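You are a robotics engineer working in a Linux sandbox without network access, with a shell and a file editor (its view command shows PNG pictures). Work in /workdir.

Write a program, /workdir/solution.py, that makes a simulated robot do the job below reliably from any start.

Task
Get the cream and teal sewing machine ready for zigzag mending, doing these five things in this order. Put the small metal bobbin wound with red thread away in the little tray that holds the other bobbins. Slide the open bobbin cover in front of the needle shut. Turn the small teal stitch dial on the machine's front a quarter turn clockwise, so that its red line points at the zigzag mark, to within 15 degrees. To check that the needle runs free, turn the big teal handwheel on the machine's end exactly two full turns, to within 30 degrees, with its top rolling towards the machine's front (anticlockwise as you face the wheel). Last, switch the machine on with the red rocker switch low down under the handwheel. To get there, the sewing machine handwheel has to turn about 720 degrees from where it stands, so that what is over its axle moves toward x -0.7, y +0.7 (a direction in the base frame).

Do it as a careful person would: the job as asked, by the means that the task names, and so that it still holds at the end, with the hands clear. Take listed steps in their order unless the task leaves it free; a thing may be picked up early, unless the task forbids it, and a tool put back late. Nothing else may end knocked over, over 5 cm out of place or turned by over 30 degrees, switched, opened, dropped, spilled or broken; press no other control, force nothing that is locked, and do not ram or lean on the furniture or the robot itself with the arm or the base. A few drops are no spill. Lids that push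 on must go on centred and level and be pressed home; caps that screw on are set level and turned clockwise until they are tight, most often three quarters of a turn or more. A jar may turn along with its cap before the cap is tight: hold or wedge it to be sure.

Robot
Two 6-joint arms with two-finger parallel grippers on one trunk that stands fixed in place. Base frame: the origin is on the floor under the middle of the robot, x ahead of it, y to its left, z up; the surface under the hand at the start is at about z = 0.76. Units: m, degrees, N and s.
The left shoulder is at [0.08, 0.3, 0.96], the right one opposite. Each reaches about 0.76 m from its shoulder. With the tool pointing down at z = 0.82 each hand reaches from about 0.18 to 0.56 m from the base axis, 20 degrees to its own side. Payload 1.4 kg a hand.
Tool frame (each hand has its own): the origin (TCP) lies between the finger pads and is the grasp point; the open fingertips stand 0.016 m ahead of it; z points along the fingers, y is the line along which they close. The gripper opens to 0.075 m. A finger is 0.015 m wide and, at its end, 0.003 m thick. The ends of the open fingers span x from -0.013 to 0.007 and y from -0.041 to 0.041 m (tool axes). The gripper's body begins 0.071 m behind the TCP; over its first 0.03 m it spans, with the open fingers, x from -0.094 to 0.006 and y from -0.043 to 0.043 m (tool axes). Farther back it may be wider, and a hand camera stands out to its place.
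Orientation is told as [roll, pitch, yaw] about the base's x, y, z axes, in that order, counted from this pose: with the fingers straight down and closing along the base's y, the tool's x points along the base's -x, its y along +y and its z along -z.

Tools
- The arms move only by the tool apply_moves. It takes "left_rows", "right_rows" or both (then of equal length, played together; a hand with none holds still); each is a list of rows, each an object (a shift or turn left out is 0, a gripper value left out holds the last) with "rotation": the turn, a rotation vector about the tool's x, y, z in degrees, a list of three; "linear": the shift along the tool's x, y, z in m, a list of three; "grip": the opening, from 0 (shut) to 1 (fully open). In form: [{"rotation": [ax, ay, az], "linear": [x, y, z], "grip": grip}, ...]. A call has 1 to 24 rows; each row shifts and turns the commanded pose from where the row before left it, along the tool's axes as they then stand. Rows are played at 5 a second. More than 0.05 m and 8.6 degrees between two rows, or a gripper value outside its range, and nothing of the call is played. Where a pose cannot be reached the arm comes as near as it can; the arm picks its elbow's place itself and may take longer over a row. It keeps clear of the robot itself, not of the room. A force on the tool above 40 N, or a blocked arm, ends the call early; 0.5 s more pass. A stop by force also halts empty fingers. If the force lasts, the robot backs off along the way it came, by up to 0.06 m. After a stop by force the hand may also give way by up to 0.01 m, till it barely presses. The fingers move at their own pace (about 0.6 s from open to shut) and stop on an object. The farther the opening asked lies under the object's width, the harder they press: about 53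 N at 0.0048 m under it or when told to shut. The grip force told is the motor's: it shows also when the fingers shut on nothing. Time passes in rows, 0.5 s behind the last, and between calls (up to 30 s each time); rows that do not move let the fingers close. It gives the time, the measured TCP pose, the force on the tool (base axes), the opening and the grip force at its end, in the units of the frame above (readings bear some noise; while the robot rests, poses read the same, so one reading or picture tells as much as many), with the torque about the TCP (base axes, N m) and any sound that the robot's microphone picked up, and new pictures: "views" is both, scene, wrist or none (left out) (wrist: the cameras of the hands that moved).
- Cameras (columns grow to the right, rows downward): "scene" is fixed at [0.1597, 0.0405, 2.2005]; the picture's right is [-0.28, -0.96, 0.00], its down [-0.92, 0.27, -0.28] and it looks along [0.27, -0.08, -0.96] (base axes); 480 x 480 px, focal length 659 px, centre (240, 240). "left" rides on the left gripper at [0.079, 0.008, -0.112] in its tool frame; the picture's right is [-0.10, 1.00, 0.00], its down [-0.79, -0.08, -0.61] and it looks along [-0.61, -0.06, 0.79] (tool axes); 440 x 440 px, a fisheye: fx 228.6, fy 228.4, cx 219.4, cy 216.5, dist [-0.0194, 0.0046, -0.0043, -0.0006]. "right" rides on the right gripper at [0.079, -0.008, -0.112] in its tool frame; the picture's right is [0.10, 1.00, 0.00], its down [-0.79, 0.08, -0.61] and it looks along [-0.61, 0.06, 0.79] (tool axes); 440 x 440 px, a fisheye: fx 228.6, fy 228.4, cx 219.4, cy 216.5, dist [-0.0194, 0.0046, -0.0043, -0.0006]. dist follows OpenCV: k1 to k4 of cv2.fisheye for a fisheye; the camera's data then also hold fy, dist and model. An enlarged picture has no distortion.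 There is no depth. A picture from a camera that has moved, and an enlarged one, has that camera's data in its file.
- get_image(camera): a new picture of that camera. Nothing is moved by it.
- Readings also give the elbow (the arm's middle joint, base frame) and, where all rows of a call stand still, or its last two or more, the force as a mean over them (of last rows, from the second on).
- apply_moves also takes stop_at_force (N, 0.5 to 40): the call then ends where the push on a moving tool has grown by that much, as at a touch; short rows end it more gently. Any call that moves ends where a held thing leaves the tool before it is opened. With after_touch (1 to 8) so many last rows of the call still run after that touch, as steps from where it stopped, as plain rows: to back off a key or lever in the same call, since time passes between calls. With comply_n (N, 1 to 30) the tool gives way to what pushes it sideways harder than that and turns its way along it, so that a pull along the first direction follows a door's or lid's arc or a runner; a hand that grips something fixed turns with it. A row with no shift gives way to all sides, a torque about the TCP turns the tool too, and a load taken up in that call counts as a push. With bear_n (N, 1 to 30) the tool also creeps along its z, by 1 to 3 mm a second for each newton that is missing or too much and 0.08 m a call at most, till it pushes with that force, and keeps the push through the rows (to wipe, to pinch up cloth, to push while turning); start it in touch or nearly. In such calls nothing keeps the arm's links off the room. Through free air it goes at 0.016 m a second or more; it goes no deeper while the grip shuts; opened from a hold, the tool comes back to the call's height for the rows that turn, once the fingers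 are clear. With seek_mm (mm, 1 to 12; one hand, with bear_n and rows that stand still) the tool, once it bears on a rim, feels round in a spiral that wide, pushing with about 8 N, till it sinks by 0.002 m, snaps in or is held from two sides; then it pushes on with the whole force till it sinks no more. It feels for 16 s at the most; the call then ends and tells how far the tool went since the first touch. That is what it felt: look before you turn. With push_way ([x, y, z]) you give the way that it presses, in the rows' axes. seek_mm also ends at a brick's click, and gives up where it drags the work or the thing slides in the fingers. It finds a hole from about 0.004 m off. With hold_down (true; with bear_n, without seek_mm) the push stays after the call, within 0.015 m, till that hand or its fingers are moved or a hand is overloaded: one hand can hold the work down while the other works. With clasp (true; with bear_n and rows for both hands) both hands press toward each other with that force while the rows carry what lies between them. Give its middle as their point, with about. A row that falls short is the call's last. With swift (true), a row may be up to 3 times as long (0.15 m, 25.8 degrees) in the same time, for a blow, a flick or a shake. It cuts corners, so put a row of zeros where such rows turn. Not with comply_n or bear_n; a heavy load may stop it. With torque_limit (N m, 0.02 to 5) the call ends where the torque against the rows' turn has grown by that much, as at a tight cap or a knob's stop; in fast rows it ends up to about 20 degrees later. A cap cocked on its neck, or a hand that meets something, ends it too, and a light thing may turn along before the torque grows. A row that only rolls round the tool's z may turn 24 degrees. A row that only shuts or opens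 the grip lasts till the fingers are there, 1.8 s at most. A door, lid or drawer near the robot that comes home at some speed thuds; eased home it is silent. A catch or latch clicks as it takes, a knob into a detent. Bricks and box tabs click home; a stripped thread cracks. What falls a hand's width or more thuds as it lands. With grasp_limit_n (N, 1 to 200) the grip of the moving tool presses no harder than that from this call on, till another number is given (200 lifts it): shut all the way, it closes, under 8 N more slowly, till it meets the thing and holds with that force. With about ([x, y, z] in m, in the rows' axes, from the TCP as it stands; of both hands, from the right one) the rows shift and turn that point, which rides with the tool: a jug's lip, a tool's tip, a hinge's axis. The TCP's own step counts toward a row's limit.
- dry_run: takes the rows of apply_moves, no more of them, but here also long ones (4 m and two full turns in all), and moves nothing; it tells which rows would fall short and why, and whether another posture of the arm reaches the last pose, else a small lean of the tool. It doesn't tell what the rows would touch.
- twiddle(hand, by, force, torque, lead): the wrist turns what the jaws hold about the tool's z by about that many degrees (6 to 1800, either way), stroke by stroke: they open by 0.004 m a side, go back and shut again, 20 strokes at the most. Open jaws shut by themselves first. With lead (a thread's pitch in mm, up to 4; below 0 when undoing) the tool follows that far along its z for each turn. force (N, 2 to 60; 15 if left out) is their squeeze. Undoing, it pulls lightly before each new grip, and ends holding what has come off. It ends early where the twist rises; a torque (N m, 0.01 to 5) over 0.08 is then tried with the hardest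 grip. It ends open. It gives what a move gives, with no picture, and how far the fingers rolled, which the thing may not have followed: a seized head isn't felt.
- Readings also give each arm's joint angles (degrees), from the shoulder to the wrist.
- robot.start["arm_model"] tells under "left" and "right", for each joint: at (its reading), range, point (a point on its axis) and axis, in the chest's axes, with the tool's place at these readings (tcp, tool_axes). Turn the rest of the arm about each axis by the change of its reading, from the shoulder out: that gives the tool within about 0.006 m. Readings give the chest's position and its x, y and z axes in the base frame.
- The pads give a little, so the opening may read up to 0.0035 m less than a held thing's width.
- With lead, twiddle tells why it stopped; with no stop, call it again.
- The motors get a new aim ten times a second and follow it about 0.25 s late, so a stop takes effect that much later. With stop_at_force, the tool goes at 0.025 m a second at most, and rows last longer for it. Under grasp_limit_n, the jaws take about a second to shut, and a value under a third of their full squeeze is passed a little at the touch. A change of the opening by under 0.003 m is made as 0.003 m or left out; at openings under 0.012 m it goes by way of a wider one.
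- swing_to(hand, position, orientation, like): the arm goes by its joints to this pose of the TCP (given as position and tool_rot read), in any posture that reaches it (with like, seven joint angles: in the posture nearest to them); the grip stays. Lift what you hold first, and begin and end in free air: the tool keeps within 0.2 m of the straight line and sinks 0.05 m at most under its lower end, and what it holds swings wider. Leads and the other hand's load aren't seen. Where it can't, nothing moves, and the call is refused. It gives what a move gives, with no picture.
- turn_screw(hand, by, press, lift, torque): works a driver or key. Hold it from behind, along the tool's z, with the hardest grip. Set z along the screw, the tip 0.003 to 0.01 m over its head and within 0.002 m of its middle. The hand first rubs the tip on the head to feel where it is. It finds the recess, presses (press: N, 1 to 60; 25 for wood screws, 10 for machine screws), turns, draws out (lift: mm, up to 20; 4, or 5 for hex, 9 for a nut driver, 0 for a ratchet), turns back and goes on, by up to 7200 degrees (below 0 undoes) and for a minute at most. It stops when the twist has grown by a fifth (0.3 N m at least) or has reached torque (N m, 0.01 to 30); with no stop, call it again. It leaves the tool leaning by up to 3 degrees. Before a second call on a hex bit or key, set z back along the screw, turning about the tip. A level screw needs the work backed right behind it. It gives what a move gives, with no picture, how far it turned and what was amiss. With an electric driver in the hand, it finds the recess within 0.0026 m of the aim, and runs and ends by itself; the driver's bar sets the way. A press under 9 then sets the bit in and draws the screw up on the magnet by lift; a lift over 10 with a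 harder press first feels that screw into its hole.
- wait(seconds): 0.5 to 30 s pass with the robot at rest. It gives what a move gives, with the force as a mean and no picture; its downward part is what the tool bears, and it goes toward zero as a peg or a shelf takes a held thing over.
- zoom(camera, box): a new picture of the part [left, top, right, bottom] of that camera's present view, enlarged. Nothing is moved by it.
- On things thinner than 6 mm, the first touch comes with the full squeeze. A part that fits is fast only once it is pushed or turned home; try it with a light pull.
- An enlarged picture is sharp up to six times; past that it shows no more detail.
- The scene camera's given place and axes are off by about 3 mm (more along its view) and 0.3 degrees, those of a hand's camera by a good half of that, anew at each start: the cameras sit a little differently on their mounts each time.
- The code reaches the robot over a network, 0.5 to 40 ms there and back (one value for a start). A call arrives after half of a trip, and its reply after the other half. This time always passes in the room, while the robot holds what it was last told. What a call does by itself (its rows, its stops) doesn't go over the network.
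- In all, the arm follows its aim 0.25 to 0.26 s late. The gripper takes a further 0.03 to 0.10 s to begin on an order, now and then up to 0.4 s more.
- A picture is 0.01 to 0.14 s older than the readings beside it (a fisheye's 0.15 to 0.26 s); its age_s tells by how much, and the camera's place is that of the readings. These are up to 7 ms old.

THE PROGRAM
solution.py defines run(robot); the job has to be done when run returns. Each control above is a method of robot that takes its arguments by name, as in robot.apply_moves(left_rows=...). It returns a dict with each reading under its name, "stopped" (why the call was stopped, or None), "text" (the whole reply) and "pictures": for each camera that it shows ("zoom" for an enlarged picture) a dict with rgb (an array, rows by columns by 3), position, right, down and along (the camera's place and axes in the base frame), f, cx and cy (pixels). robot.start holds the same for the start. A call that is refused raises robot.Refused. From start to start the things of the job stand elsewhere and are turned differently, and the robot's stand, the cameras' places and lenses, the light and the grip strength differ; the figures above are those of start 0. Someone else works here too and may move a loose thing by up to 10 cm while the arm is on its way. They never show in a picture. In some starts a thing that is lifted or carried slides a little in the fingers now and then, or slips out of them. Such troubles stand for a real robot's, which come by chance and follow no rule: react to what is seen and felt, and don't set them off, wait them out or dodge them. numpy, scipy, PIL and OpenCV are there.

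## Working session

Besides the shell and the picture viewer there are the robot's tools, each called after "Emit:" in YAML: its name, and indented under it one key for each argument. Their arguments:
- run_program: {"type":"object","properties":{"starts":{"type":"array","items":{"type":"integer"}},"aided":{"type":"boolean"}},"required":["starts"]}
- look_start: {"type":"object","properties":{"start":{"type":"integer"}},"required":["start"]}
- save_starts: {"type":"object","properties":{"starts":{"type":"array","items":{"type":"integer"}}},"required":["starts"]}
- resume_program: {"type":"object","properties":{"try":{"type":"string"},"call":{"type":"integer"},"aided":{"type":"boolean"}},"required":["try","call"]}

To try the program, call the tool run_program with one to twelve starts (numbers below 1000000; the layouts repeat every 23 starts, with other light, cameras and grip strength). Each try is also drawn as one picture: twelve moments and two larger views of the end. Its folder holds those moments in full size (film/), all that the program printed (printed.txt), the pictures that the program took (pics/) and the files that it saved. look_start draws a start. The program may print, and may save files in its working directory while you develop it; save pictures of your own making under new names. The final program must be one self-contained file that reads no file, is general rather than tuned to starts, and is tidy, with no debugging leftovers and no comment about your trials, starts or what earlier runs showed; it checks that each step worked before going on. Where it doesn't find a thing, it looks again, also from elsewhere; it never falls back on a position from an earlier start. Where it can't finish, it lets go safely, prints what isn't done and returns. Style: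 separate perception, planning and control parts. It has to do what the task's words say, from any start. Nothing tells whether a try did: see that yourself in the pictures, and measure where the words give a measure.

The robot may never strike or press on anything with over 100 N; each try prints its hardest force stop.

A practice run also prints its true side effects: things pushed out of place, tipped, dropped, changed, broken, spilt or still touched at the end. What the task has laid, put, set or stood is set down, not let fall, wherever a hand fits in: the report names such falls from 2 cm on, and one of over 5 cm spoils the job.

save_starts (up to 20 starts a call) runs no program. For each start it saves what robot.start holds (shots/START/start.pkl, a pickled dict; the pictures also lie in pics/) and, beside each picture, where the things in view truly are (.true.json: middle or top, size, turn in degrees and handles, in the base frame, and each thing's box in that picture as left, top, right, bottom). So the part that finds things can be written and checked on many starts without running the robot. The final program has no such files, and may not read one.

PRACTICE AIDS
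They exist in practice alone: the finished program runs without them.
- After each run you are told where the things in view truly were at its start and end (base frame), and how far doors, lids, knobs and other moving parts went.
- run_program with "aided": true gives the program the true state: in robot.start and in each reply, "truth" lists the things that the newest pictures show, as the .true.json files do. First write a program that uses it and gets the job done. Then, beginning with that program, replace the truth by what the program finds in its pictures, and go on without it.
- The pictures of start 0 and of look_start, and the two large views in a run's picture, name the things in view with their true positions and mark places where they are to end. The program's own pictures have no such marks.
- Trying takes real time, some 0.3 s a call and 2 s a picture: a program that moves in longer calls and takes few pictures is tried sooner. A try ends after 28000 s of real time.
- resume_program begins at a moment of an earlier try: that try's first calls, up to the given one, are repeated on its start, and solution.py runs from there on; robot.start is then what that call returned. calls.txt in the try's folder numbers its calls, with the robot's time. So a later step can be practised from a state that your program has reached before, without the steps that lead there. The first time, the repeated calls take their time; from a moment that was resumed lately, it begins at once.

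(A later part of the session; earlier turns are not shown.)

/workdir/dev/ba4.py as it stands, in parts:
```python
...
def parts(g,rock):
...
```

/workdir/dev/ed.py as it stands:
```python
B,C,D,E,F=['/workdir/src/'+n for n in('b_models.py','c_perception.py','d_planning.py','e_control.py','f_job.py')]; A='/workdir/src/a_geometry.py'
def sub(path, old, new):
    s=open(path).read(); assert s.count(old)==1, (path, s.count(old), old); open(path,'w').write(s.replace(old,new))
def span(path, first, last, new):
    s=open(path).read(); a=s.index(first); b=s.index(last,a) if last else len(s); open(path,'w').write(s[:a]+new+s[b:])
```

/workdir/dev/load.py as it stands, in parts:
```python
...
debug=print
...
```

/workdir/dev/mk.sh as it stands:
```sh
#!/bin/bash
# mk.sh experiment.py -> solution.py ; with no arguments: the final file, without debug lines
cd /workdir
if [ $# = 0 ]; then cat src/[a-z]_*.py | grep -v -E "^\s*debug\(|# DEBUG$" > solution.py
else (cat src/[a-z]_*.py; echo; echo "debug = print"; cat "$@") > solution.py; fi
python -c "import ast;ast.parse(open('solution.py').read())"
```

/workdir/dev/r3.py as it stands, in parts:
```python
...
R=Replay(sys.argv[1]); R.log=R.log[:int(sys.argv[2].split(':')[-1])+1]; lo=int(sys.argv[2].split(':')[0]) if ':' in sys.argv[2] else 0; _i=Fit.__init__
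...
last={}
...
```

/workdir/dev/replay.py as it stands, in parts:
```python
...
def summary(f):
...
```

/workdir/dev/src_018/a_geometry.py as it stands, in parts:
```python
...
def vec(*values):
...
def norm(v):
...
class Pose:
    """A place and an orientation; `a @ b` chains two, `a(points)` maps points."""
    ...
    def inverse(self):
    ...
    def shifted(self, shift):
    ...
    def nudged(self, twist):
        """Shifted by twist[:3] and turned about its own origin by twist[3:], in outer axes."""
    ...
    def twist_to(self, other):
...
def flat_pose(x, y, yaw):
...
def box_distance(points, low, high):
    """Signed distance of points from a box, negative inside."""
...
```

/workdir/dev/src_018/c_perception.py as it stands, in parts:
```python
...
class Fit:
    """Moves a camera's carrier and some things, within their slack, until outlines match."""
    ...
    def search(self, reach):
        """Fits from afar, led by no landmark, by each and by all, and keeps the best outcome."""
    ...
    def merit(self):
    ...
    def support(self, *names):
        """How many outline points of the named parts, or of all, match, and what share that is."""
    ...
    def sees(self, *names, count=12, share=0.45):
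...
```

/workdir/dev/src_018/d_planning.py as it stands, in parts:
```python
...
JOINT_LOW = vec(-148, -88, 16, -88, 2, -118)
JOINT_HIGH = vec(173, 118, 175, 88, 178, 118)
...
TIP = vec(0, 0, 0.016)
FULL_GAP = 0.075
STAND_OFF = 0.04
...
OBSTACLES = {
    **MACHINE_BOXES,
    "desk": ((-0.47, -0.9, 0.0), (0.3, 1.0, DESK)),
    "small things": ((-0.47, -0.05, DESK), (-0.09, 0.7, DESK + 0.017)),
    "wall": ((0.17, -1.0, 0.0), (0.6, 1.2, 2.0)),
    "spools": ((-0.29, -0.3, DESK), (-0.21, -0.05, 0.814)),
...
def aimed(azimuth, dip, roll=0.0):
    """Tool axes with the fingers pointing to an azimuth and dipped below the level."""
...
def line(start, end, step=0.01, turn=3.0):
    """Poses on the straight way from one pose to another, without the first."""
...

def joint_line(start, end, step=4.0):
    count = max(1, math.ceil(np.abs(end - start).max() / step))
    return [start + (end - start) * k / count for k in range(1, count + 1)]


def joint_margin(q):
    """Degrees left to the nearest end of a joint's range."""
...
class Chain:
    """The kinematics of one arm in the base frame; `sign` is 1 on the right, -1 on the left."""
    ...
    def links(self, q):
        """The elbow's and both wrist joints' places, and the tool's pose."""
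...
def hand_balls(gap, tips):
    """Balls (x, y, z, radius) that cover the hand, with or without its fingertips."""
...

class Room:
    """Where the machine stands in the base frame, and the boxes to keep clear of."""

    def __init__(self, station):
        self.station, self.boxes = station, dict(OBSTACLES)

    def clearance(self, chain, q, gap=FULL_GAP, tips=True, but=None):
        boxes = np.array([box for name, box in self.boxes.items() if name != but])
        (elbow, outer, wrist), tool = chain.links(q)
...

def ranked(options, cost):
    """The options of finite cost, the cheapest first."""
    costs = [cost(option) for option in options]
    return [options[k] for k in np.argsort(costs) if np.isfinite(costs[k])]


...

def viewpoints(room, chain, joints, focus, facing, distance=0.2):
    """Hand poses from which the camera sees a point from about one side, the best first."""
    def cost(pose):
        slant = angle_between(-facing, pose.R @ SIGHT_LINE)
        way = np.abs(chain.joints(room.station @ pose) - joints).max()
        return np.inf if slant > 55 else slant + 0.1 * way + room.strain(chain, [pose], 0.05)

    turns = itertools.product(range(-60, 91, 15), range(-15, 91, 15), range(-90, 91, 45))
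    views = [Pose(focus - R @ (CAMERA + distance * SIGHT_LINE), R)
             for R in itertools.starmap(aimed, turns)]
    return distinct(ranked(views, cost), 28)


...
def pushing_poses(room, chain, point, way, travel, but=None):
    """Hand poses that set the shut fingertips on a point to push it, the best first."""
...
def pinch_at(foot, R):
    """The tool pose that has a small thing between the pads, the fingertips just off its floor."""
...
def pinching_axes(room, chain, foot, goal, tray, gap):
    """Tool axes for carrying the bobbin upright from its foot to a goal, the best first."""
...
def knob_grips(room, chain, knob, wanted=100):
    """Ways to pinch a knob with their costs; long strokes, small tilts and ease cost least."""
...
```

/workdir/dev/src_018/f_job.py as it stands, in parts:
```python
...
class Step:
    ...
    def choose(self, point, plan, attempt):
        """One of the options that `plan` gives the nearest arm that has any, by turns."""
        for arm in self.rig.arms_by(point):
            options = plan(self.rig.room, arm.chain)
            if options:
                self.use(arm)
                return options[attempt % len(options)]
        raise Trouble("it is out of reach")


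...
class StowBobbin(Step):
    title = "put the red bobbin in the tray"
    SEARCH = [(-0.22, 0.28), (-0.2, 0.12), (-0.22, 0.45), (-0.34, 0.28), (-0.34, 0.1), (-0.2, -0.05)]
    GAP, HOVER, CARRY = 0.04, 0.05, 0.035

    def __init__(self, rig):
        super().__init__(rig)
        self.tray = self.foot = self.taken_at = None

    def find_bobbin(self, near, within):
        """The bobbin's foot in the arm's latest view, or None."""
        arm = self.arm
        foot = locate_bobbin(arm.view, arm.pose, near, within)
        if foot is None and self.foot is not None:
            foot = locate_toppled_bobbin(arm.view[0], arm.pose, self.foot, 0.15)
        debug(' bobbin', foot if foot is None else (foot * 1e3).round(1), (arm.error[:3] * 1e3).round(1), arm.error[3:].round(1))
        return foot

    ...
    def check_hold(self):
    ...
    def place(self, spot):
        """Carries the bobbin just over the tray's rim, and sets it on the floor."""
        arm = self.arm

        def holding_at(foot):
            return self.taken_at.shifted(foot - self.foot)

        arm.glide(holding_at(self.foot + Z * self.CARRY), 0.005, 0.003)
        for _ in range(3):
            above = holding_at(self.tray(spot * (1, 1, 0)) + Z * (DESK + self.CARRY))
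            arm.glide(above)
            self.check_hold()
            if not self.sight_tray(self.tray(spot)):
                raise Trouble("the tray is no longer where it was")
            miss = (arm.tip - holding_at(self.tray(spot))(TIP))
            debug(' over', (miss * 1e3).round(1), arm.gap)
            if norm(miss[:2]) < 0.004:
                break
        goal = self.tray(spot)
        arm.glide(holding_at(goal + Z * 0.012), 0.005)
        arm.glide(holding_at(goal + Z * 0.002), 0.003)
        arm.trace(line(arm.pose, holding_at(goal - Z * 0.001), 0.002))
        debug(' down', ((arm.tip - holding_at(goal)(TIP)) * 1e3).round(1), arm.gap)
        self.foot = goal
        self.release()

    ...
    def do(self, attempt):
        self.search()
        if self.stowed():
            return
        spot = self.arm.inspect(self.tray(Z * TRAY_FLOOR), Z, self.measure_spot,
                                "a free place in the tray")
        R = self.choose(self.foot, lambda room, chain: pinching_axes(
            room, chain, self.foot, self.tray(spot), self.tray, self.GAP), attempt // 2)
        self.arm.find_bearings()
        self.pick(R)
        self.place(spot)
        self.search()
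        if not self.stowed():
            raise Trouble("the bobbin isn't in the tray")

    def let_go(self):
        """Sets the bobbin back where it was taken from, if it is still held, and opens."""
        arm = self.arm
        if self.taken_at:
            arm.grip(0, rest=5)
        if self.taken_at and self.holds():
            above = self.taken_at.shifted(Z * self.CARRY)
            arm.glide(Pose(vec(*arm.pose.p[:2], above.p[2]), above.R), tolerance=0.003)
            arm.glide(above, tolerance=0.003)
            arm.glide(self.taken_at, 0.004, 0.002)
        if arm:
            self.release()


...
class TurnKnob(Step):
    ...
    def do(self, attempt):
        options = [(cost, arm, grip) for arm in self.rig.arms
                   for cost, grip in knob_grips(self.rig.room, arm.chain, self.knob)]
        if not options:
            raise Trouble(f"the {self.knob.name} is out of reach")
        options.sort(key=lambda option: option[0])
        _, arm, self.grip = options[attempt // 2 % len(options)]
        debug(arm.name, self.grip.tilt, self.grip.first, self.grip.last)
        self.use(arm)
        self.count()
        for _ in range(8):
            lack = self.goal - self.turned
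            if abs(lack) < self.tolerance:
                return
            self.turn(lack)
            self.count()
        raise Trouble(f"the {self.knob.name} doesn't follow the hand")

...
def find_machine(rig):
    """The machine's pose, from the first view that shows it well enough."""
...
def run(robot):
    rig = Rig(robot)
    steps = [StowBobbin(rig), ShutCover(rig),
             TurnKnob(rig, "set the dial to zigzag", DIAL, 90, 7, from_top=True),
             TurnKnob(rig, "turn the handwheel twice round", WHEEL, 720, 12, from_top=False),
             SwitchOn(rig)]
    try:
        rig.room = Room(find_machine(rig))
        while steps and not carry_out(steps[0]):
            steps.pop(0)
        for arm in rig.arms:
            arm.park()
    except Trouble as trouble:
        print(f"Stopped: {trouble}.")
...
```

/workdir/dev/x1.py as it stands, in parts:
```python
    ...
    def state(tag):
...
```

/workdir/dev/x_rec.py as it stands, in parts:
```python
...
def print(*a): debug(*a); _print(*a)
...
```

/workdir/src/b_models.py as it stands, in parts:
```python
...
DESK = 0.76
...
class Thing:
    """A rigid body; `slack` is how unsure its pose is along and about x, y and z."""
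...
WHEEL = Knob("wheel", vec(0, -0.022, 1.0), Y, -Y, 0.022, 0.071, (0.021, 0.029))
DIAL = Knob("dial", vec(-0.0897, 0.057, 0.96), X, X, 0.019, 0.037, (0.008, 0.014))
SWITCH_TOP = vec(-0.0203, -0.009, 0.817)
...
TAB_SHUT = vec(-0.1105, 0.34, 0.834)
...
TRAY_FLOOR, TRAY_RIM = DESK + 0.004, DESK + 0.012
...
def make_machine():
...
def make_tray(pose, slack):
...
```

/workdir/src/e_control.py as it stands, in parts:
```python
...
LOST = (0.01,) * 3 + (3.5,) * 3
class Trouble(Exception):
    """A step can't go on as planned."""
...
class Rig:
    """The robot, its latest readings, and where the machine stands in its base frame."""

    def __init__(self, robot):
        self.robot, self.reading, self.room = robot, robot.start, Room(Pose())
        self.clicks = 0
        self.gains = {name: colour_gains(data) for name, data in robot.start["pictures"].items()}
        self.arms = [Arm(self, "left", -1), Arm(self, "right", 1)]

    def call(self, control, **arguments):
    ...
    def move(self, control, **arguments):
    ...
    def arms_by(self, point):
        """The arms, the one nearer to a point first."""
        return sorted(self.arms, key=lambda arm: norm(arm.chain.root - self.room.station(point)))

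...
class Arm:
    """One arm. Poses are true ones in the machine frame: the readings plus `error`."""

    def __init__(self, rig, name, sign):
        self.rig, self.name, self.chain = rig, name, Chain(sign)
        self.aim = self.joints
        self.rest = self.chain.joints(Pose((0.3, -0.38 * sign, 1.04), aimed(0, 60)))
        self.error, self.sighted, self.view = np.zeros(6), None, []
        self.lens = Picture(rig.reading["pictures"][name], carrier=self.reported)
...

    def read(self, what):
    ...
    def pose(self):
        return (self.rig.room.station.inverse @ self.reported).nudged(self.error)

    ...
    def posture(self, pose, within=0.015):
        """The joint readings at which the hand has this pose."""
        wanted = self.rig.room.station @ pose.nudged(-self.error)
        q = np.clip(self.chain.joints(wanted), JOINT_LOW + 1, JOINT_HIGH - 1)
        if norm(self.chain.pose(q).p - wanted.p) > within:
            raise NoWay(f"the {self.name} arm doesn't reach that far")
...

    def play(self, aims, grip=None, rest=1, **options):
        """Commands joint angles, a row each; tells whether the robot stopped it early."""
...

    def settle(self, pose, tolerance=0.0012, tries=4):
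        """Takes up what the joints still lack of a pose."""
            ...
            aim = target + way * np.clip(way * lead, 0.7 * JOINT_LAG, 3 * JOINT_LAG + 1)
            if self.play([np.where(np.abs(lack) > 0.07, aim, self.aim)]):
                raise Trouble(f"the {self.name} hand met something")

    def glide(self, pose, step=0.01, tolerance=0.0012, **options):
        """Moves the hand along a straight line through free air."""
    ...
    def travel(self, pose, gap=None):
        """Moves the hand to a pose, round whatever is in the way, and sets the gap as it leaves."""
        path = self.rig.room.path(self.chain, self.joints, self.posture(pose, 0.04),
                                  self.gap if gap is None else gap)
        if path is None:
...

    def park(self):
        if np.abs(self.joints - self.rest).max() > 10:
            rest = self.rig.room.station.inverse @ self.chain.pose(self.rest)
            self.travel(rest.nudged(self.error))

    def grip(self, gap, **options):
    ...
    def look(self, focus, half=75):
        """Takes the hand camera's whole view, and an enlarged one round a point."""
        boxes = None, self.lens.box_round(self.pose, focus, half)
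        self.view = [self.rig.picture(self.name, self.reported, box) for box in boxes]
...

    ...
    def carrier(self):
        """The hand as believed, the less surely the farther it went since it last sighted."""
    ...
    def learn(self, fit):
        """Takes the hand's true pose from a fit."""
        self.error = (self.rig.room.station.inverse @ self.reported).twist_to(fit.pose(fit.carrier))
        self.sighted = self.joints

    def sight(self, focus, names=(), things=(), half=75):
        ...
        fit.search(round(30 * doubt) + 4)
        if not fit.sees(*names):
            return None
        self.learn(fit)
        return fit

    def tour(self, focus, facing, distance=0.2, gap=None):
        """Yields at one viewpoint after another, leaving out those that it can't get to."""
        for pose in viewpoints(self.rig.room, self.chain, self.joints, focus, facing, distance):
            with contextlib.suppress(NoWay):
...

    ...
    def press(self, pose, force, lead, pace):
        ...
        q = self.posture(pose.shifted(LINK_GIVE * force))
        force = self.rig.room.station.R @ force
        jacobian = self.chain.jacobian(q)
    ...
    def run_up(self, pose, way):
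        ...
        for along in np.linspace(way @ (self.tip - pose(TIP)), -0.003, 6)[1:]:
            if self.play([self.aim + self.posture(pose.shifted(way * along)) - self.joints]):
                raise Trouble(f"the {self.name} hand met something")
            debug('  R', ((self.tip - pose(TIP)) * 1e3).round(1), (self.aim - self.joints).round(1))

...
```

```bash
cd /workdir && python dev/r3.py runs/018_start46 0:88 && python dev/r3.py runs/018_start46 0:88 48 64 67 70 73 76 | tail -1
```

```text
replayed 89 of 89
0 None finger:32/0.78 state [-0.6  1.2 -0.7  0.  -0.2 -0.5]
6 10.7 bed:3/0.14 button:15/0.79 dial:35/0.92 display:29/0.85 head:27/0.68 plate:60/0.95 slider:19/0.95 state [ 0.2 -1.2  1.6  1.2 -1.   0.1]
9 13.6 bed:34/0.92 plate:11/1.00 state [ 0.5  0.2 -1.8  0.3 -0.1 -0.8]
12 18.8 bed:10/0.59 dial:19/0.86 plate:23/1.00 tray:51/0.53 state [-0.8 -0.7 -0.2 -0.3  0.7 -0.3 -0.3  0.1 -0.2]
21 32.0 bed:14/0.70 display:9/0.82 plate:5/0.50 slider:12/0.92 tray:41/0.85 state [ 1.1  0.7  0.9  0.  -0.4  0.3  0.2  0.6  0.8]
32 41.7 bed:13/0.72 display:9/0.90 tray:30/0.94 state [-0.3  0.5  0.3  0.1 -0.3  0.1 -1.1  0.4  0.3]
48 60.6 bed:9/0.47 head:7/0.64 plate:10/0.77 tray:65/0.84 state [-0.7 -0.5 -0.5  0.3  0.2 -0.   2.7 -0.4  0.2]
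64 83.0 bed:2/0.18 button:0/0.00 head:4/0.57 plate:1/0.17 slider:0/0.00 state [-1.2 -1.5 -0.3 -1.6 -0.8 -0.1]
67 85.5 bed:3/0.12 head:0/0.00 plate:6/0.12 state [ 3.1 -0.8 -1.8  0.1  0.   1.2]
70 88.5 bed:1/0.04 dial:0/0.00 plate:33/0.75 state [-1.2 -0.2 -1.6  0.6 -2.1  0.2]
73 93.3 bed:33/0.92 plate:12/1.00 state [ 0.5  0.5 -0.7 -0.  -0.6 -0.1]
76 96.3 bed:0/0.00 button:0/0.00 head:6/0.46 plate:4/0.29 tray:48/0.52 state [ 0.5 -1.3  4.8  0.2  1.5  0.4  0.3 -1.8  0. ]
80 100.1 bed:15/0.62 button:14/1.00 head:7/0.33 plate:36/0.92 slider:5/1.00 tray:28/0.61 state [-0.2  1.1 -4.6 -0.2 -1.4 -0.6  1.7 -0.  -1.9]
84 104.1 bed:12/0.67 head:4/0.50 plate:42/0.88 state [ 1.1 -0.5  0.6 -0.5  0.1  0.5]
87 106.7 bed:12/0.63 head:7/1.00 plate:45/0.94 tray:92/1.00 state [-0.1  0.3  0.2  0.4  0.1 -0.3  0.1  0.6 -0.2]
replayed 89 of 89
```

View /workdir/view/a.png

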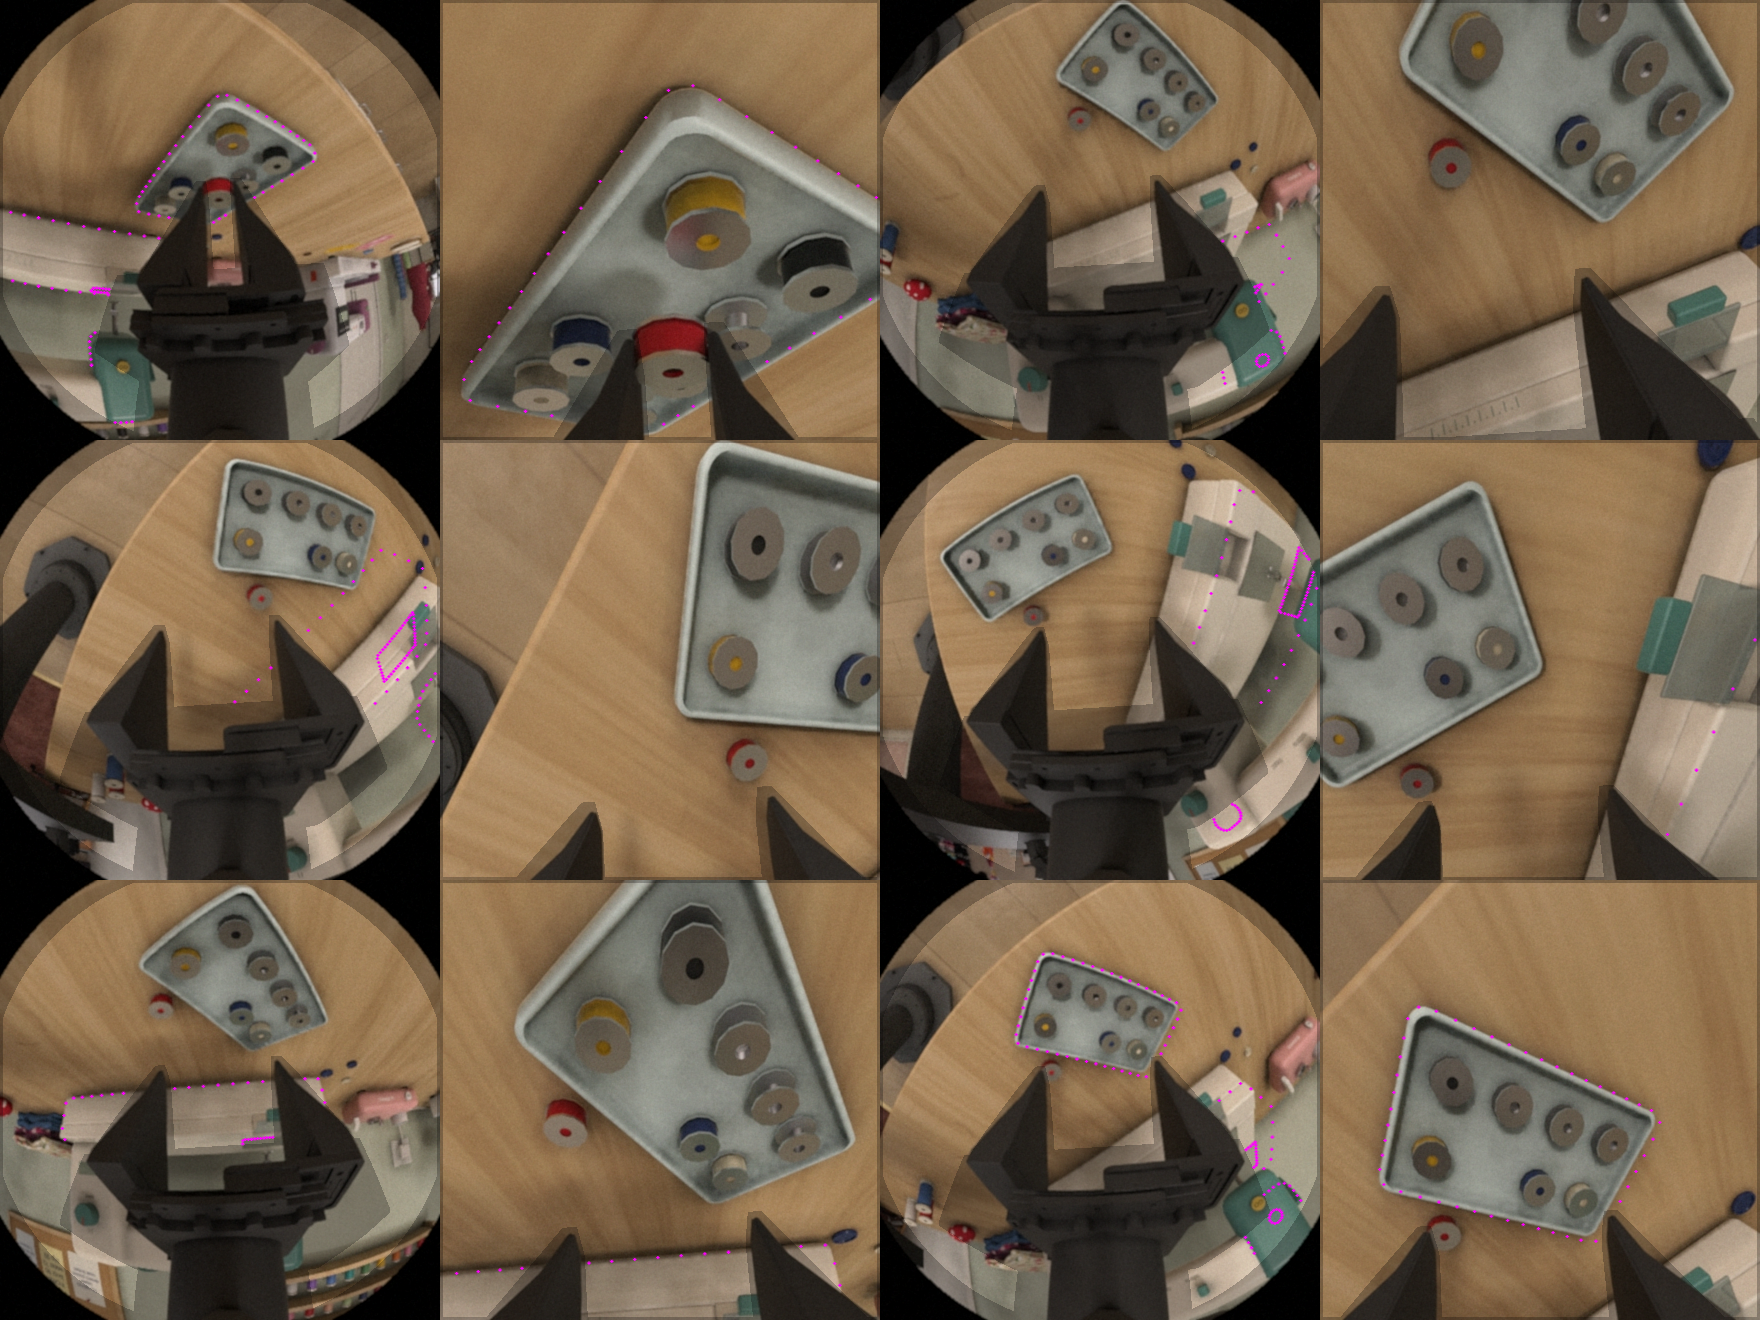

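```bash
cd /workdir && cat > /tmp/t.py <<'EOF'
import sys
sys.argv=['x','runs/018_start46','0:88']
exec(open('dev/r3.py').read().split("print('replayed'")[0])
tray=flat_pose(-.2616,.311,0)
t87=[t for t in last[87].things if t.parts[0].name=='tray'][0]; tp=last[87].pose(t87); print(tp.p,tp.yaw)
rng=np.random.default_rng(0)
for c in (64,67,70,73,76,80,84,87):
    f=last[c]; best=None
    for k in range(8):
        car=Thing([],f.carrier.pose.nudged(np.r_[rng.normal(0,.012,3),0,0,0]*(k>0)),LOST)
        g=Fit(f.pictures,car,[make_machine(),make_tray(tp,.001)]).search(40)
        m=g.merit()
        if best is None or m>best[0]: best=(m,g)
    g=best[1]; tw=f.carrier.pose.twist_to(g.pose(g.carrier))
    print(c,'prior->true',(tw[:3]*1e3).round(1),tw[3:].round(1),summary(g)[:90],np.round(R.log[c-2][2].get('left_joint angles')))
EOF
python /tmp/t.py
```

```text
[-0.2604  0.3112  0.    ] 32.15807645528304
64 prior->true [33.9 15.2 37.8] [ 2.1 -8.8 -0.7] bed:22/0.67 head:18/0.86 plate:19/0.79 tray:68/0.92 state [ 3.3  2.2  3.3  0.6 -2.5 -0.2 - [ 22.  77.   0.  17.  81.  88. -36.]
67 prior->true [ 6.5 -6.3 41.3] [-4.5  1.5 -1.4] bed:1/0.03 button:0/0.00 head:0/0.00 plate:18/0.38 ring:0/0.00 slider:0/0.00 tray:20/0.23  [ 26.  60.   0.  44.  65.  93. -63.]
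70 prior->true [20.3  5.4 33.8] [ 1.5 -5.8 -0.5] bed:25/0.60 head:12/1.00 plate:45/0.94 slider:5/1.00 tray:68/0.85 state [ 0.1 -1.   2.6  0 [ 20.  73.   0.  22.  76.  84. -98.]
73 prior->true [ 3.9  3.5 -2.7] [-0.1 -0.6 -0.3] bed:33/0.92 plate:12/1.00 tray:85/0.97 state [ 0.4  0.4 -0.3 -0.  -0.2 -0.1 -2.2  0.1 -0.6 [ 11.  65.   0.  39.  55.  72. -28.]
76 prior->true [23.6  9.1 24.9] [ 0.9 -4.5 -0.3] bed:12/0.60 head:6/0.55 plate:7/0.88 slider:12/0.92 tray:83/0.86 state [ 1.5 -0.1  1.1  0. [ 19.  77.   0.  16.  82.  96. -55.]
80 prior->true [ -1.1   6.1 -27.1] [-0.3 -2.7 -1.2] bed:15/0.62 button:14/1.00 head:7/0.33 plate:37/0.93 slider:4/0.67 tray:56/0.98 state [ 1. [ 14.  72.   0.  32.  65.  64. -57.]
84 prior->true [ 5.9 -0.5  3. ] [-1.2  0.2  0.5] bed:12/0.67 head:4/0.50 plate:41/0.85 tray:78/0.95 state [ 0.6 -0.1  0.3 -0.3  0.   0.1  0 [ 26.  64.   0.  39.  70.  93. -62.]
87 prior->true [-0.3  1.6  1. ] [ 0.7  0.1 -0.6] bed:12/0.63 head:7/1.00 plate:45/0.94 tray:92/1.00 state [-0.   0.2  0.1  0.2  0.  -0.2 -0 [ 17.  63.   0.  44.  64.  89. -86.]
```

```bash
cd /workdir && cat > /tmp/t.py <<'EOF'
import sys
sys.argv=['x','runs/018_start46','0:88']
exec(open('dev/r3.py').read().split("print('replayed'")[0])
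for c in (9,12,21,64,67,70,73,76,80,84,87):
    f=last[c]
    print(c,[(p.mount.p*1e3).round(1) for p in f.pictures],[R.log[c-k][2]['pictures'][n].get('age_s') for k,n in((1,'left'),(0,'zoom'))],R.log[c-2][2]['clock'],R.log[c-1][2].get('clock'),R.log[c-2][2]['left_elbow'])
print(R.log[62][2]['text']); print(R.log[63][2]['text']); print(R.log[63][2].keys())
print(R.log[62][1])
EOF
python /tmp/t.py 2>&1 | cut -c1-1500
```

```text
9 [array([  80.4,    8.1, -115. ]), array([  80.4,    8.1, -115. ])] [0.223, 0.207] 13.6 None [0.316, 0.247, 1.0681]
12 [array([  81.6,    8.4, -113.4]), array([  81.7,    7.1, -110.2])] [0.223, 0.207] 18.8 None [0.3309, 0.248, 1.024]
21 [array([  79.9,    8.2, -114.7]), array([  79.9,    8.2, -114.7])] [0.212, 0.219] 32.0 None [0.2817, 0.2229, 1.1139]
64 [array([  80.4,    9. , -115.7]), array([  80.5,    8.9, -116. ])] [0.222, 0.229] 83.0 None [0.3172, 0.196, 1.0198]
67 [array([  80.9,    8.9, -116.7]), array([  80.5,    9.5, -118.1])] [0.224, 0.231] 85.5 None [0.2832, 0.1919, 1.0929]
70 [array([  81.5,    8.7, -115.3]), array([  81.6,    9.3, -115.3])] [0.214, 0.231] 88.5 None [0.3159, 0.2079, 1.0389]
73 [array([  80.5,    8.3, -115. ]), array([  80.5,    8.3, -115. ])] [0.219, 0.225] 93.3 None [0.3141, 0.249, 1.0731]
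76 [array([  80.6,    8.8, -114.7]), array([  80.5,    8.8, -114.7])] [0.216, 0.232] 96.3 None [0.3219, 0.209, 1.0199]
80 [array([  81. ,    8.5, -115.3]), array([  81. ,    8.5, -115.3])] [0.209, 0.226] 100.1 None [0.3241, 0.236, 1.0412]
84 [array([  81.1,    8.6, -114.8]), array([  81.1,    8.6, -114.8])] [0.207, 0.224] 104.1 None [0.2898, 0.1882, 1.0778]
87 [array([  81.3,    8.3, -115.1]), array([  81.3,    8.3, -115.1])] [0.218, 0.202] 106.7 None [0.3039, 0.2239, 1.0799]
clock: 83.0
left_position: [0.5445, 0.128, 0.8201]
left_tool_rot: [2.1, -5.4, -58.2]
left_wrist_force: [4.9, -1.5, -2.7]
left_wrist_torque: [0.05, 0.05, 0.03]
left_finger_gap: 0.0749
left_finger_force: 0.0
left_joint angles: [21.9, 76.9, 0.0, 17.0, 80.6, 88.5, -36.1]
left_elbow: [0.3172, 0.196, 1.0198]
right_position: [0.2992, -0.3797, 1.0395]
right_tool_rot: [-0.3, -30.2, -0.1]
right_wrist_force: [0.4, 0.8, 0.4]
right_wrist_torque: [-0.01, 0.06, -0.01]
right_finger_gap: 0.0749
right_finger_force: 0.1
right_joint angles: [-22.1, -20.1, 0.0, 109.6, 62.1, 79.4, -19.3]
right_elbow: [-0.006, -0.273, 1.2079]
left joints allow a turn about the tool's z of: [80.0, 0.0]
chest position: [0.0, -0.0003, 0.96]
chest axes: [[1.0, 0.0, 0.0], [0.0, 1.0, 0.0], [0.0, 0.0, 1.0]]
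taken
dict_keys(['stopped', 'text', 'taken', 'pictures'])
{'left_rows': [{'linear': [0.01238543885216925, -0.0016762198772579673, 0.013061124730075424], 'rotation': [0.2878715132106064, 3.2294972298781572, 4.897757472819013], 'grip': 1.0}, {'linear': [-0.0006983529146334932, -0.0005580996907760816, -0.0018265271282690287], 'rotation': [0.3776380073332948, 1.1695098618165864, 4.226273993515487]}, {'linear': [-0.0005058424099321224, -0.0004545993445688734, -0.002026382179030173], 'rotation': [0.45265542859071634, 1.1427069462318438, 4.218869530383323]}, {'linear': [-0.0002903718068230088, -0.0003982117497968174, -0.002200225078934581], 'rotation': [0.5257659255793414, 1.1110694602898925, 4.211365921526783]}, {'linear': [-5.900386876134256e-05, -0.00039174323508894826, -0.002347480384217948], 'rotation': [0.5966576898288927, 1.0747314904648346, 4.2037627866567036]}, {'linear': [0.0001809288490370875, -0.00043703756536295213, -0.00246766426449041], 'rotation': [0.6650281038046466, 1.0338471449075968, 4.196059809852552]}, {'linear': [0.00042195015473456277, -0.0005349562288326504, -0.002560386202461573], 'rotation': [0.7305850119014101, 0.9885899510179033, 4.188256740199742]}, {'linear': [0.0006565668876646891, -0.0006853748930551462, -0.0026253503608746342], 'rotation': [0.7930479550289906, 0.9391521740464018, 4.180353392378732]}, {'linear': [0.0008773940595948604, -0.0008871958411078573, -0.0026623566110625108], 'rotation': [0.8521493640612696, 0.8857440585747586, 4.172349647205032]}, {'linear': [0.0010772764856950001, -0.0011383759452
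```

```bash
cd /workdir && grep -n "room\|\.chain\|\.error" src/e_control.py src/f_job.py | grep -v debug | wc -l && cat > /tmp/e3.py <<'EOF'
exec(open('/workdir/dev/ed.py').read())
span(D,'class Room:','def ranked(','''class ArmModel:
    """An arm among the obstacles. Its poses are true ones in the machine frame.

    `station` is the machine's pose in the base frame, and `error` the twist from the hand's
    pose as read to its true one.
    """

    def __init__(self, sign):
        self.chain, self.station, self.error = Chain(sign), Pose(), np.zeros(6)

    def true_pose(self, read):
        return (self.station.inverse @ read).nudged(self.error)

    def pose(self, q):
        return self.true_pose(self.chain.pose(q))

    def joints(self, pose):
        return self.chain.joints(self.station @ pose.nudged(-self.error))

    def clearance(self, q, gap=FULL_GAP, tips=True, but=None):
        boxes = np.array([box for name, box in OBSTACLES.items() if name != but])
        (elbow, outer, wrist), tool = self.chain.links(q)
        balls = hand_balls(gap, tips)
        arm = [elbow + (outer - elbow) * share for share in (0, 0.25, 0.5, 0.75, 1)] + [wrist]
        centres = np.vstack([self.true_pose(tool)(balls[:, :3]), self.station.inverse(arm)])
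        distances = box_distance(centres[:, None], boxes[:, 0], boxes[:, 1]).min(axis=1)
        return float(np.min(distances - np.r_[balls[:, 3], [0.04] * len(arm)]))

    def strain(self, poses, space, **hand):
        """What it costs to work near the joints' ends or nearer than `space` to anything."""
        postures = [self.joints(pose) for pose in poses]
        margin = min(map(joint_margin, postures))
        if margin < 4:
            return np.inf
        least = min(self.clearance(q, **hand) for q in postures)
        if least < 0.2 * space:
            return np.inf
        elbow = min(q[2] for q in postures) - JOINT_LOW[2]
        return 60 * (max(0, 1 - margin / 15) ** 2 + max(0, 1 - elbow / 40) ** 2
                     + 2 * max(0, 1 - least / space) ** 2)

    def path(self, start, goal, gap, margin=0.035):
        """Postures from one to another, by a detour if the direct way comes near anything."""
        def detours(q):
            tool = self.pose(q)
            shifts = (0.06 * Z, -0.06 * tool.R @ Z, 0.12 * Z - 0.06 * tool.R @ Z,
                      0.08 * Z - 0.12 * X, 0.2 * Z - 0.1 * X)
            options = [self.joints(tool.shifted(shift)) for shift in shifts]
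            return [[]] + [[option] for option in options if joint_margin(option) > 2]

        def length(stops):
            return np.abs(np.diff(stops, axis=0)).max(axis=1).sum()

        ends = [(self.pose(q)(TIP), self.clearance(q, gap)) for q in (start, goal)]

        def shortfall(q):
            """How far the clearance falls under the margin, or what the ends leave of it."""
            tip = self.pose(q)(TIP)
            needed = min(margin, *(free + 0.25 * norm(tip - end) for end, free in ends))
            return needed - self.clearance(q, gap)

        routes = [[start, *up, *down, goal] for up in detours(start) for down in detours(goal)]
        best = (0.4 * margin, None)
        for stops in sorted(routes, key=length):
            path = sum((joint_line(a, b) for a, b in zip(stops, stops[1:])), [])
            worst = max(map(shortfall, path))
            if worst < 0.004:
                return path
            best = min(best, (worst, path), key=lambda option: option[0])
        return best[1]


''')
s=open(D).read()
s=s.replace('(room, chain, ','(arm, ').replace('room.strain(chain, ','arm.strain(').replace('chain.joints(room.station @ pose)','arm.joints(pose)')
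s=s.replace('''        costs = [arm.strain([grip.pose(angle), grip.pose(angle, STAND_OFF)], 0.02,
                             tips=False, but=knob.name) for angle in angles]''','''        costs = [arm.strain([grip.pose(angle), grip.pose(angle, STAND_OFF)], 0.02,
                            tips=False, but=knob.name) for angle in angles]''')
s=s.replace('''def joint_line(start, end, step=4.0):
    count = max(1, math''','''def joint_line(start, end, step=4.0, least=1):
    count = max(least, math''')
open(D,'w').write(s)

sub(E,'''"""The robot, its latest readings, and where the machine stands in its base frame."""''','''"""The robot and its latest readings."""''')
sub(E,'''        self.robot, self.reading, self.room = robot, robot.start, Room(Pose())
        self.clicks = 0
''','''        self.robot, self.reading, self.clicks = robot, robot.start, 0
''')
sub(E,'norm(arm.chain.root - self.room.station(point))','norm(arm.chain.root - arm.model.station(point))')
sub(E,'''    """One arm. Poses are true ones in the machine frame: the readings plus `error`."""''','''    """One arm with its hand and camera. Poses are true ones in the machine frame."""''')
sub(E,'''        self.rig, self.name, self.chain = rig, name, Chain(sign)
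        self.aim = self.joints
''','''        self.rig, self.name, self.model = rig, name, ArmModel(sign)
        self.chain, self.aim = self.model.chain, self.joints
''')
sub(E,'self.error, self.sighted, self.view = np.zeros(6), None, []','self.sighted, self.view = None, []')
sub(E,'return (self.rig.room.station.inverse @ self.reported).nudged(self.error)','return self.model.true_pose(self.reported)')
sub(E,'''        wanted = self.rig.room.station @ pose.nudged(-self.error)
        q = np.clip(self.chain.joints(wanted), JOINT_LOW + 1, JOINT_HIGH - 1)
        if norm(self.chain.pose(q).p - wanted.p) > within:''','''        q = np.clip(self.model.joints(pose), JOINT_LOW + 1, JOINT_HIGH - 1)
        if norm(self.model.pose(q).p - pose.p) > within:''')
sub(E,'''        path = self.rig.room.path(self.chain, self.joints, self.posture(pose, 0.04),
                                  self.gap if gap is None else gap)''','''        path = self.model.path(self.joints, self.posture(pose, 0.04),
                               self.gap if gap is None else gap)''')
sub(E,'''            rest = self.rig.room.station.inverse @ self.chain.pose(self.rest)
            self.travel(rest.nudged(self.error))''','''            self.travel(self.model.pose(self.rest))''')
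sub(E,'''        """Takes the hand camera's whole view, and an enlarged one round a point."""
''','''        """Comes to rest, then takes the camera's whole view and an enlarged one round a point."""
        self.rig.move("wait", seconds=0.8)
''')
sub(E,'''        self.error = (self.rig.room.station.inverse @ self.reported).twist_to(fit.pose(fit.carrier))
''','''        read = self.model.station.inverse @ self.reported
        self.model.error = read.twist_to(fit.pose(fit.carrier))
''')
sub(E,'viewpoints(self.rig.room, self.chain, self.joints','viewpoints(self.model, self.joints')
sub(E,'force = self.rig.room.station.R @ force','force = self.model.station.R @ force')
sub(E,'''            if self.play([np.where(np.abs(lack) > 0.07, aim, self.aim)]):
                raise Trouble(f"the {self.name} hand met something")
''','''            self.ease(np.where(np.abs(lack) > 0.07, aim, self.aim))

    def step_to(self, pose):
        """Shifts each joint's command by what the joint lacks of a pose nearby."""
        self.ease(self.aim + self.posture(pose) - self.joints)

    def creep(self, pose):
        """Moves along a line in short steps, each making up for what the last one lacked."""
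        for stage in line(self.pose, pose, 0.012):
            self.step_to(stage)
            debug('  C', ((self.tip - stage(TIP)) * 1e3).round(1), self.joints[2].round())
''')
sub(E,'''    def settle(self, pose''','''    def ease(self, aim):
        """Changes the command slowly enough for the arm not to swing."""
        if self.play(joint_line(self.aim, aim, 0.8, least=3)):
            raise Trouble(f"the {self.name} hand met something")

    def settle(self, pose''')
sub(E,'''            if self.play([self.aim + self.posture(pose.shifted(way * along)) - self.joints]):
                raise Trouble(f"the {self.name} hand met something")
''','''            self.step_to(pose.shifted(way * along))
''')
s=open(F).read()
s=s.replace('plan(self.rig.room, arm.chain)','plan(arm.model)').replace('lambda room, chain:','lambda model:').replace('            room, chain, ','            model, ').replace('knob_grips(self.rig.room, arm.chain,','knob_grips(arm.model,')
s=s.replace('(arm.error[:3] * 1e3).round(1), arm.error[3:].round(1)','(arm.model.error[:3] * 1e3).round(1), arm.model.error[3:].round(1)')
open(F,'w').write(s)
sub(F,'''        rig.room = Room(find_machine(rig))
''','''        station = find_machine(rig)
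        for arm in rig.arms:
            arm.model.station = station
''')
sub(F,'''            arm.glide(above)
            self.check_hold()''','''            arm.creep(above)
            self.check_hold()''')
sub(F,'''            arm.glide(Pose(vec(*arm.pose.p[:2], above.p[2]), above.R), tolerance=0.003)
            arm.glide(above, tolerance=0.003)
''','''            arm.glide(arm.pose.shifted(Z * max(0.005, above.p[2] - arm.pose.p[2])), 0.005, 0.003)
            arm.creep(above)
''')
sub(F,'GAP, HOVER, CARRY = 0.04, 0.05, 0.035','GAP, HOVER, CARRY = 0.04, 0.05, 0.037')
EOF
python /tmp/e3.py && grep -n "room" src/*.py | grep -v -E "headroom|c_perc"; cat > dev/fake.py <<'EOF'
STANDS=[(0.58,-0.226,-45),(0.651,-0.156,-45),(0.62,0,0),(0.72,-0.05,0),(0.67,0.05,0),(0.67,-0.15,0),(0.77,-0.05,0),(0.72,0,0),(0.72,-0.1,0),(0.67,-0.05,0)]
def model(st,sign,error=np.zeros(6)):
    m=ArmModel(sign); m.station=flat_pose(*st); m.error=np.array(error,float); return m
def angles_of(R):
    z=R[:,2]; az=math.degrees(math.atan2(z[1],z[0])); dip=math.degrees(math.asin(np.clip(-z[2],-1,1))); 
    return tuple(int(round(a)) for a in (az,dip,Pose(R=aimed(az,dip).T@R).yaw))
EOF
cat > dev/t_err.py <<'EOF'
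"planning under hand errors"
exec(open('/workdir/dev/load.py').read()); exec(open('dev/fake.py').read())
from multiprocessing import Pool
def job(a):
    st,k=a; rng=np.random.default_rng(k); e=np.r_[rng.normal(0,.007,3),rng.normal(0,2.5,3)]*(k>0)
    L,Rr=model(st,-1,e),model(st,1,e); out=[]
    tray=flat_pose(-.25,.37,0); foot=vec(-.235,.235,DESK); goal=tray(vec(-.017,-.014,TRAY_FLOOR))
    o=pinching_axes(L,foot,goal,tray,.04)
    out.append(('pinch',angles_of(o[0]),round(L.joints(pinch_at(goal,o[0]))[2]),round(L.joints(pinch_at(goal+Z*.04,o[0]))[2])) if o else 'NO PINCH')
    for m,P,way,tr,but in((L,TAB_SHUT-X*.042,X,.042,'cover'),(Rr,SWITCH_TOP,Y,0,None)):
        o=pushing_poses(m,P,way,tr,but)
        out.append((angles_of(o[0].R),round(m.joints(o[0].shifted(way*tr))[2])) if o else 'NO PUSH')
    for kn in (DIAL,WHEEL):
        o=sorted([(c,n,g) for n,m in(('L',L),('R',Rr)) for c,g in knob_grips(m,kn)],key=lambda o:o[0])
        out.append((o[0][1],o[0][2].tilt,int(o[0][2].first),int(o[0][2].last)) if o else 'NO KNOB')
    return st,k,(e[:3]*1e3).round(),e[3:].round(),out
with Pool(8) as p:
    for r in p.imap(job,[(STANDS[i],k) for i in map(int,sys.argv[1].split(',')) for k in range(int(sys.argv[2]))]): print(*r[:4],*r[4])
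EOF
nproc; time python dev/t_err.py 0,1,6 7
```

```text
31
src/f_job.py:100:        spot, room = free_spot(self.arm.view[-1], self.arm.pose, self.tray)
src/f_job.py:101:        debug(' spot', (spot * 1e3).round(1), round(room * 1e3, 1), (self.tray.p * 1e3).round(1))
src/f_job.py:102:        return spot + Z * TRAY_FLOOR if room > BOBBIN_RADIUS + 0.003 else None
2
(0.58, -0.226, -45) 0 [ 0. -0.  0.] [ 0. -0.  0.] ('pinch', (40, 55, 0), 66, 63) ((0, 5, 75), 72) ((45, 25, 30), 131) ('L', 0, -100, 0) ('R', 0, -100, 0)
(0.58, -0.226, -45) 1 [2. 6. 2.] [-3.  2.  1.] ('pinch', (60, 60, 0), 62, 59) ((0, 5, 75), 73) ((45, 25, 30), 135) ('L', 0, -105, -5) ('R', 0, -95, 5)
(0.58, -0.226, -45) 2 [ 1. -4. -3.] [-6.  4.  3.] ('pinch', (40, 65, 0), 58, 55) ((0, 5, 75), 69) ((45, 25, 30), 134) ('L', 0, -105, -5) ('R', 0, -70, 30)
(0.58, -0.226, -45) 3 [ 14. -18.   3.] [-1. -1. -1.] ('pinch', (60, 55, 0), 62, 59) ((0, 5, 75), 73) ((45, 25, 30), 129) ('L', 0, -100, 0) ('R', 0, -95, 5)
(0.58, -0.226, -45) 4 [-5. -1. 12.] [ 2. -4. -0.] ('pinch', (40, 55, 0), 54, 51) ((0, 5, 75), 69) ((45, 25, 30), 127) ('L', 0, -100, 0) ('R', 0, -100, 0)
(0.58, -0.226, -45) 5 [-6. -9. -2.] [1. 3. 0.] ('pinch', (40, 55, 0), 64, 61) ((0, 5, 75), 66) ((45, 25, 30), 129) ('L', 0, -100, 0) ('R', 0, -105, -5)
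(0.58, -0.226, -45) 6 [  7.  12. -18.] [-0.  3.  3.] ('pinch', (30, 60, 0), 65, 61) ((0, 5, 75), 77) ((45, 25, 30), 135) ('L', 0, -100, 0) ('R', 0, -100, 0)
(0.651, -0.156, -45) 0 [ 0. -0.  0.] [ 0. -0.  0.] ('pinch', (40, 45, 0), 51, 49) ((15, 10, 90), 44) ((45, 25, 30), 107) ('L', 0, -100, 0) ('R', 0, -100, 0)
(0.651, -0.156, -45) 1 [2. 6. 2.] [-3.  2.  1.] ('pinch', (40, 50, 0), 52, 49) ((10, 10, 75), 45) ((45, 25, 30), 111) ('L', 0, -105, -5) ('R', 0, -100, 0)
(0.651, -0.156, -45) 2 [ 1. -4. -3.] [-6.  4.  3.] ('pinch', (50, 50, 0), 55, 53) ((15, 10, 75), 42) ((45, 25, 30), 110) ('L', 0, -105, -5) ('R', 0, -100, 0)
(0.651, -0.156, -45) 3 [ 14. -18.   3.] [-1. -1. -1.] ('pinch', (50, 45, 0), 50, 48) ((15, 10, 90), 44) ((45, 25, 30), 105) ('L', 0, -100, 0) ('R', 0, -100, 0)
(0.651, -0.156, -45) 4 [-5. -1. 12.] [ 2. -4. -0.] ('pinch', (40, 45, 0), 34, 30) ((15, 5, 90), 38) ((45, 25, 30), 103) ('L', 0, -100, 0) ('R', 0, -100, 0)
(0.651, -0.156, -45) 5 [-6. -9. -2.] [1. 3. 0.] ('pinch', (40, 45, 0), 47, 44) ((20, 10, 90), 37) ((45, 25, 30), 104) ('L', 0, -100, 0) ('R', 0, -105, -5)
(0.651, -0.156, -45) 6 [  7.  12. -18.] [-0.  3.  3.] ('pinch', (50, 45, 0), 63, 61) ((5, 5, 75), 47) ((45, 25, 30), 112) ('L', 0, -100, 0) ('R', 0, -105, -5)
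(0.77, -0.05, 0) 0 [ 0. -0.  0.] [ 0. -0.  0.] ('pinch', (90, 90, 0), 81, 78) ((5, 10, 75), 110) ((40, 20, 30), 32) ('L', 0, -100, 0) ('R', 70, -110, -65)
(0.77, -0.05, 0) 1 [2. 6. 2.] [-3.  2.  1.] ('pinch', (-100, 90, 0), 89, 86) ((0, 15, 60), 112) ((40, 25, 30), 34) ('L', 0, -105, -5) ('R', 70, -115, -65)
(0.77, -0.05, 0) 2 [ 1. -4. -3.] [-6.  4.  3.] ('pinch', (-100, 90, 0), 92, 89) ((0, 15, -60), 112) ((40, 25, 30), 40) ('L', 0, -110, -10) ('R', 70, -115, -70)
(0.77, -0.05, 0) 3 [ 14. -18.   3.] [-1. -1. -1.] ('pinch', (-100, 90, 0), 88, 85) ((0, 15, -90), 115) ((35, 25, 30), 37) ('L', 0, -100, 0) ('R', 70, -110, -60)
(0.77, -0.05, 0) 4 [-5. -1. 12.] [ 2. -4. -0.] ('pinch', (90, 90, 0), 72, 69) ((0, 10, -75), 110) ((30, 20, 45), 32) ('L', 0, -95, 5) ('R', 70, -100, -65)
(0.77, -0.05, 0) 5 [-6. -9. -2.] [1. 3. 0.] ('pinch', (-100, 90, 0), 87, 84) ((0, 15, -75), 110) ((35, 25, 15), 33) ('L', 0, -100, 0) ('R', 70, -105, -70)
(0.77, -0.05, 0) 6 [  7.  12. -18.] [-0.  3.  3.] ('pinch', (-100, 90, 0), 90, 87) ((0, 15, 75), 115) ((40, 25, 30), 43) ('L', 0, -100, 0) ('R', -30, 70, 115)
real	0m49.098s
user	1m37.338s
sys	0m0.117s
```

```bash
cd /workdir && cat > /tmp/e4.py <<'EOF'
exec(open('/workdir/dev/ed.py').read())
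sub(E,'''        if not fit.sees(*names):
            return None
''','''        debug('  V', names, fit.sees(*names), fit.support(), round(doubt, 2), fit.state.round(1))
        if not fit.sees(*names):
            return None
''')
EOF
python /tmp/e4.py && dev/mk.sh dev/x_rec.py && rm -rf dev/src_019 && cp -r src dev/src_019
```

```text
(no output)
```

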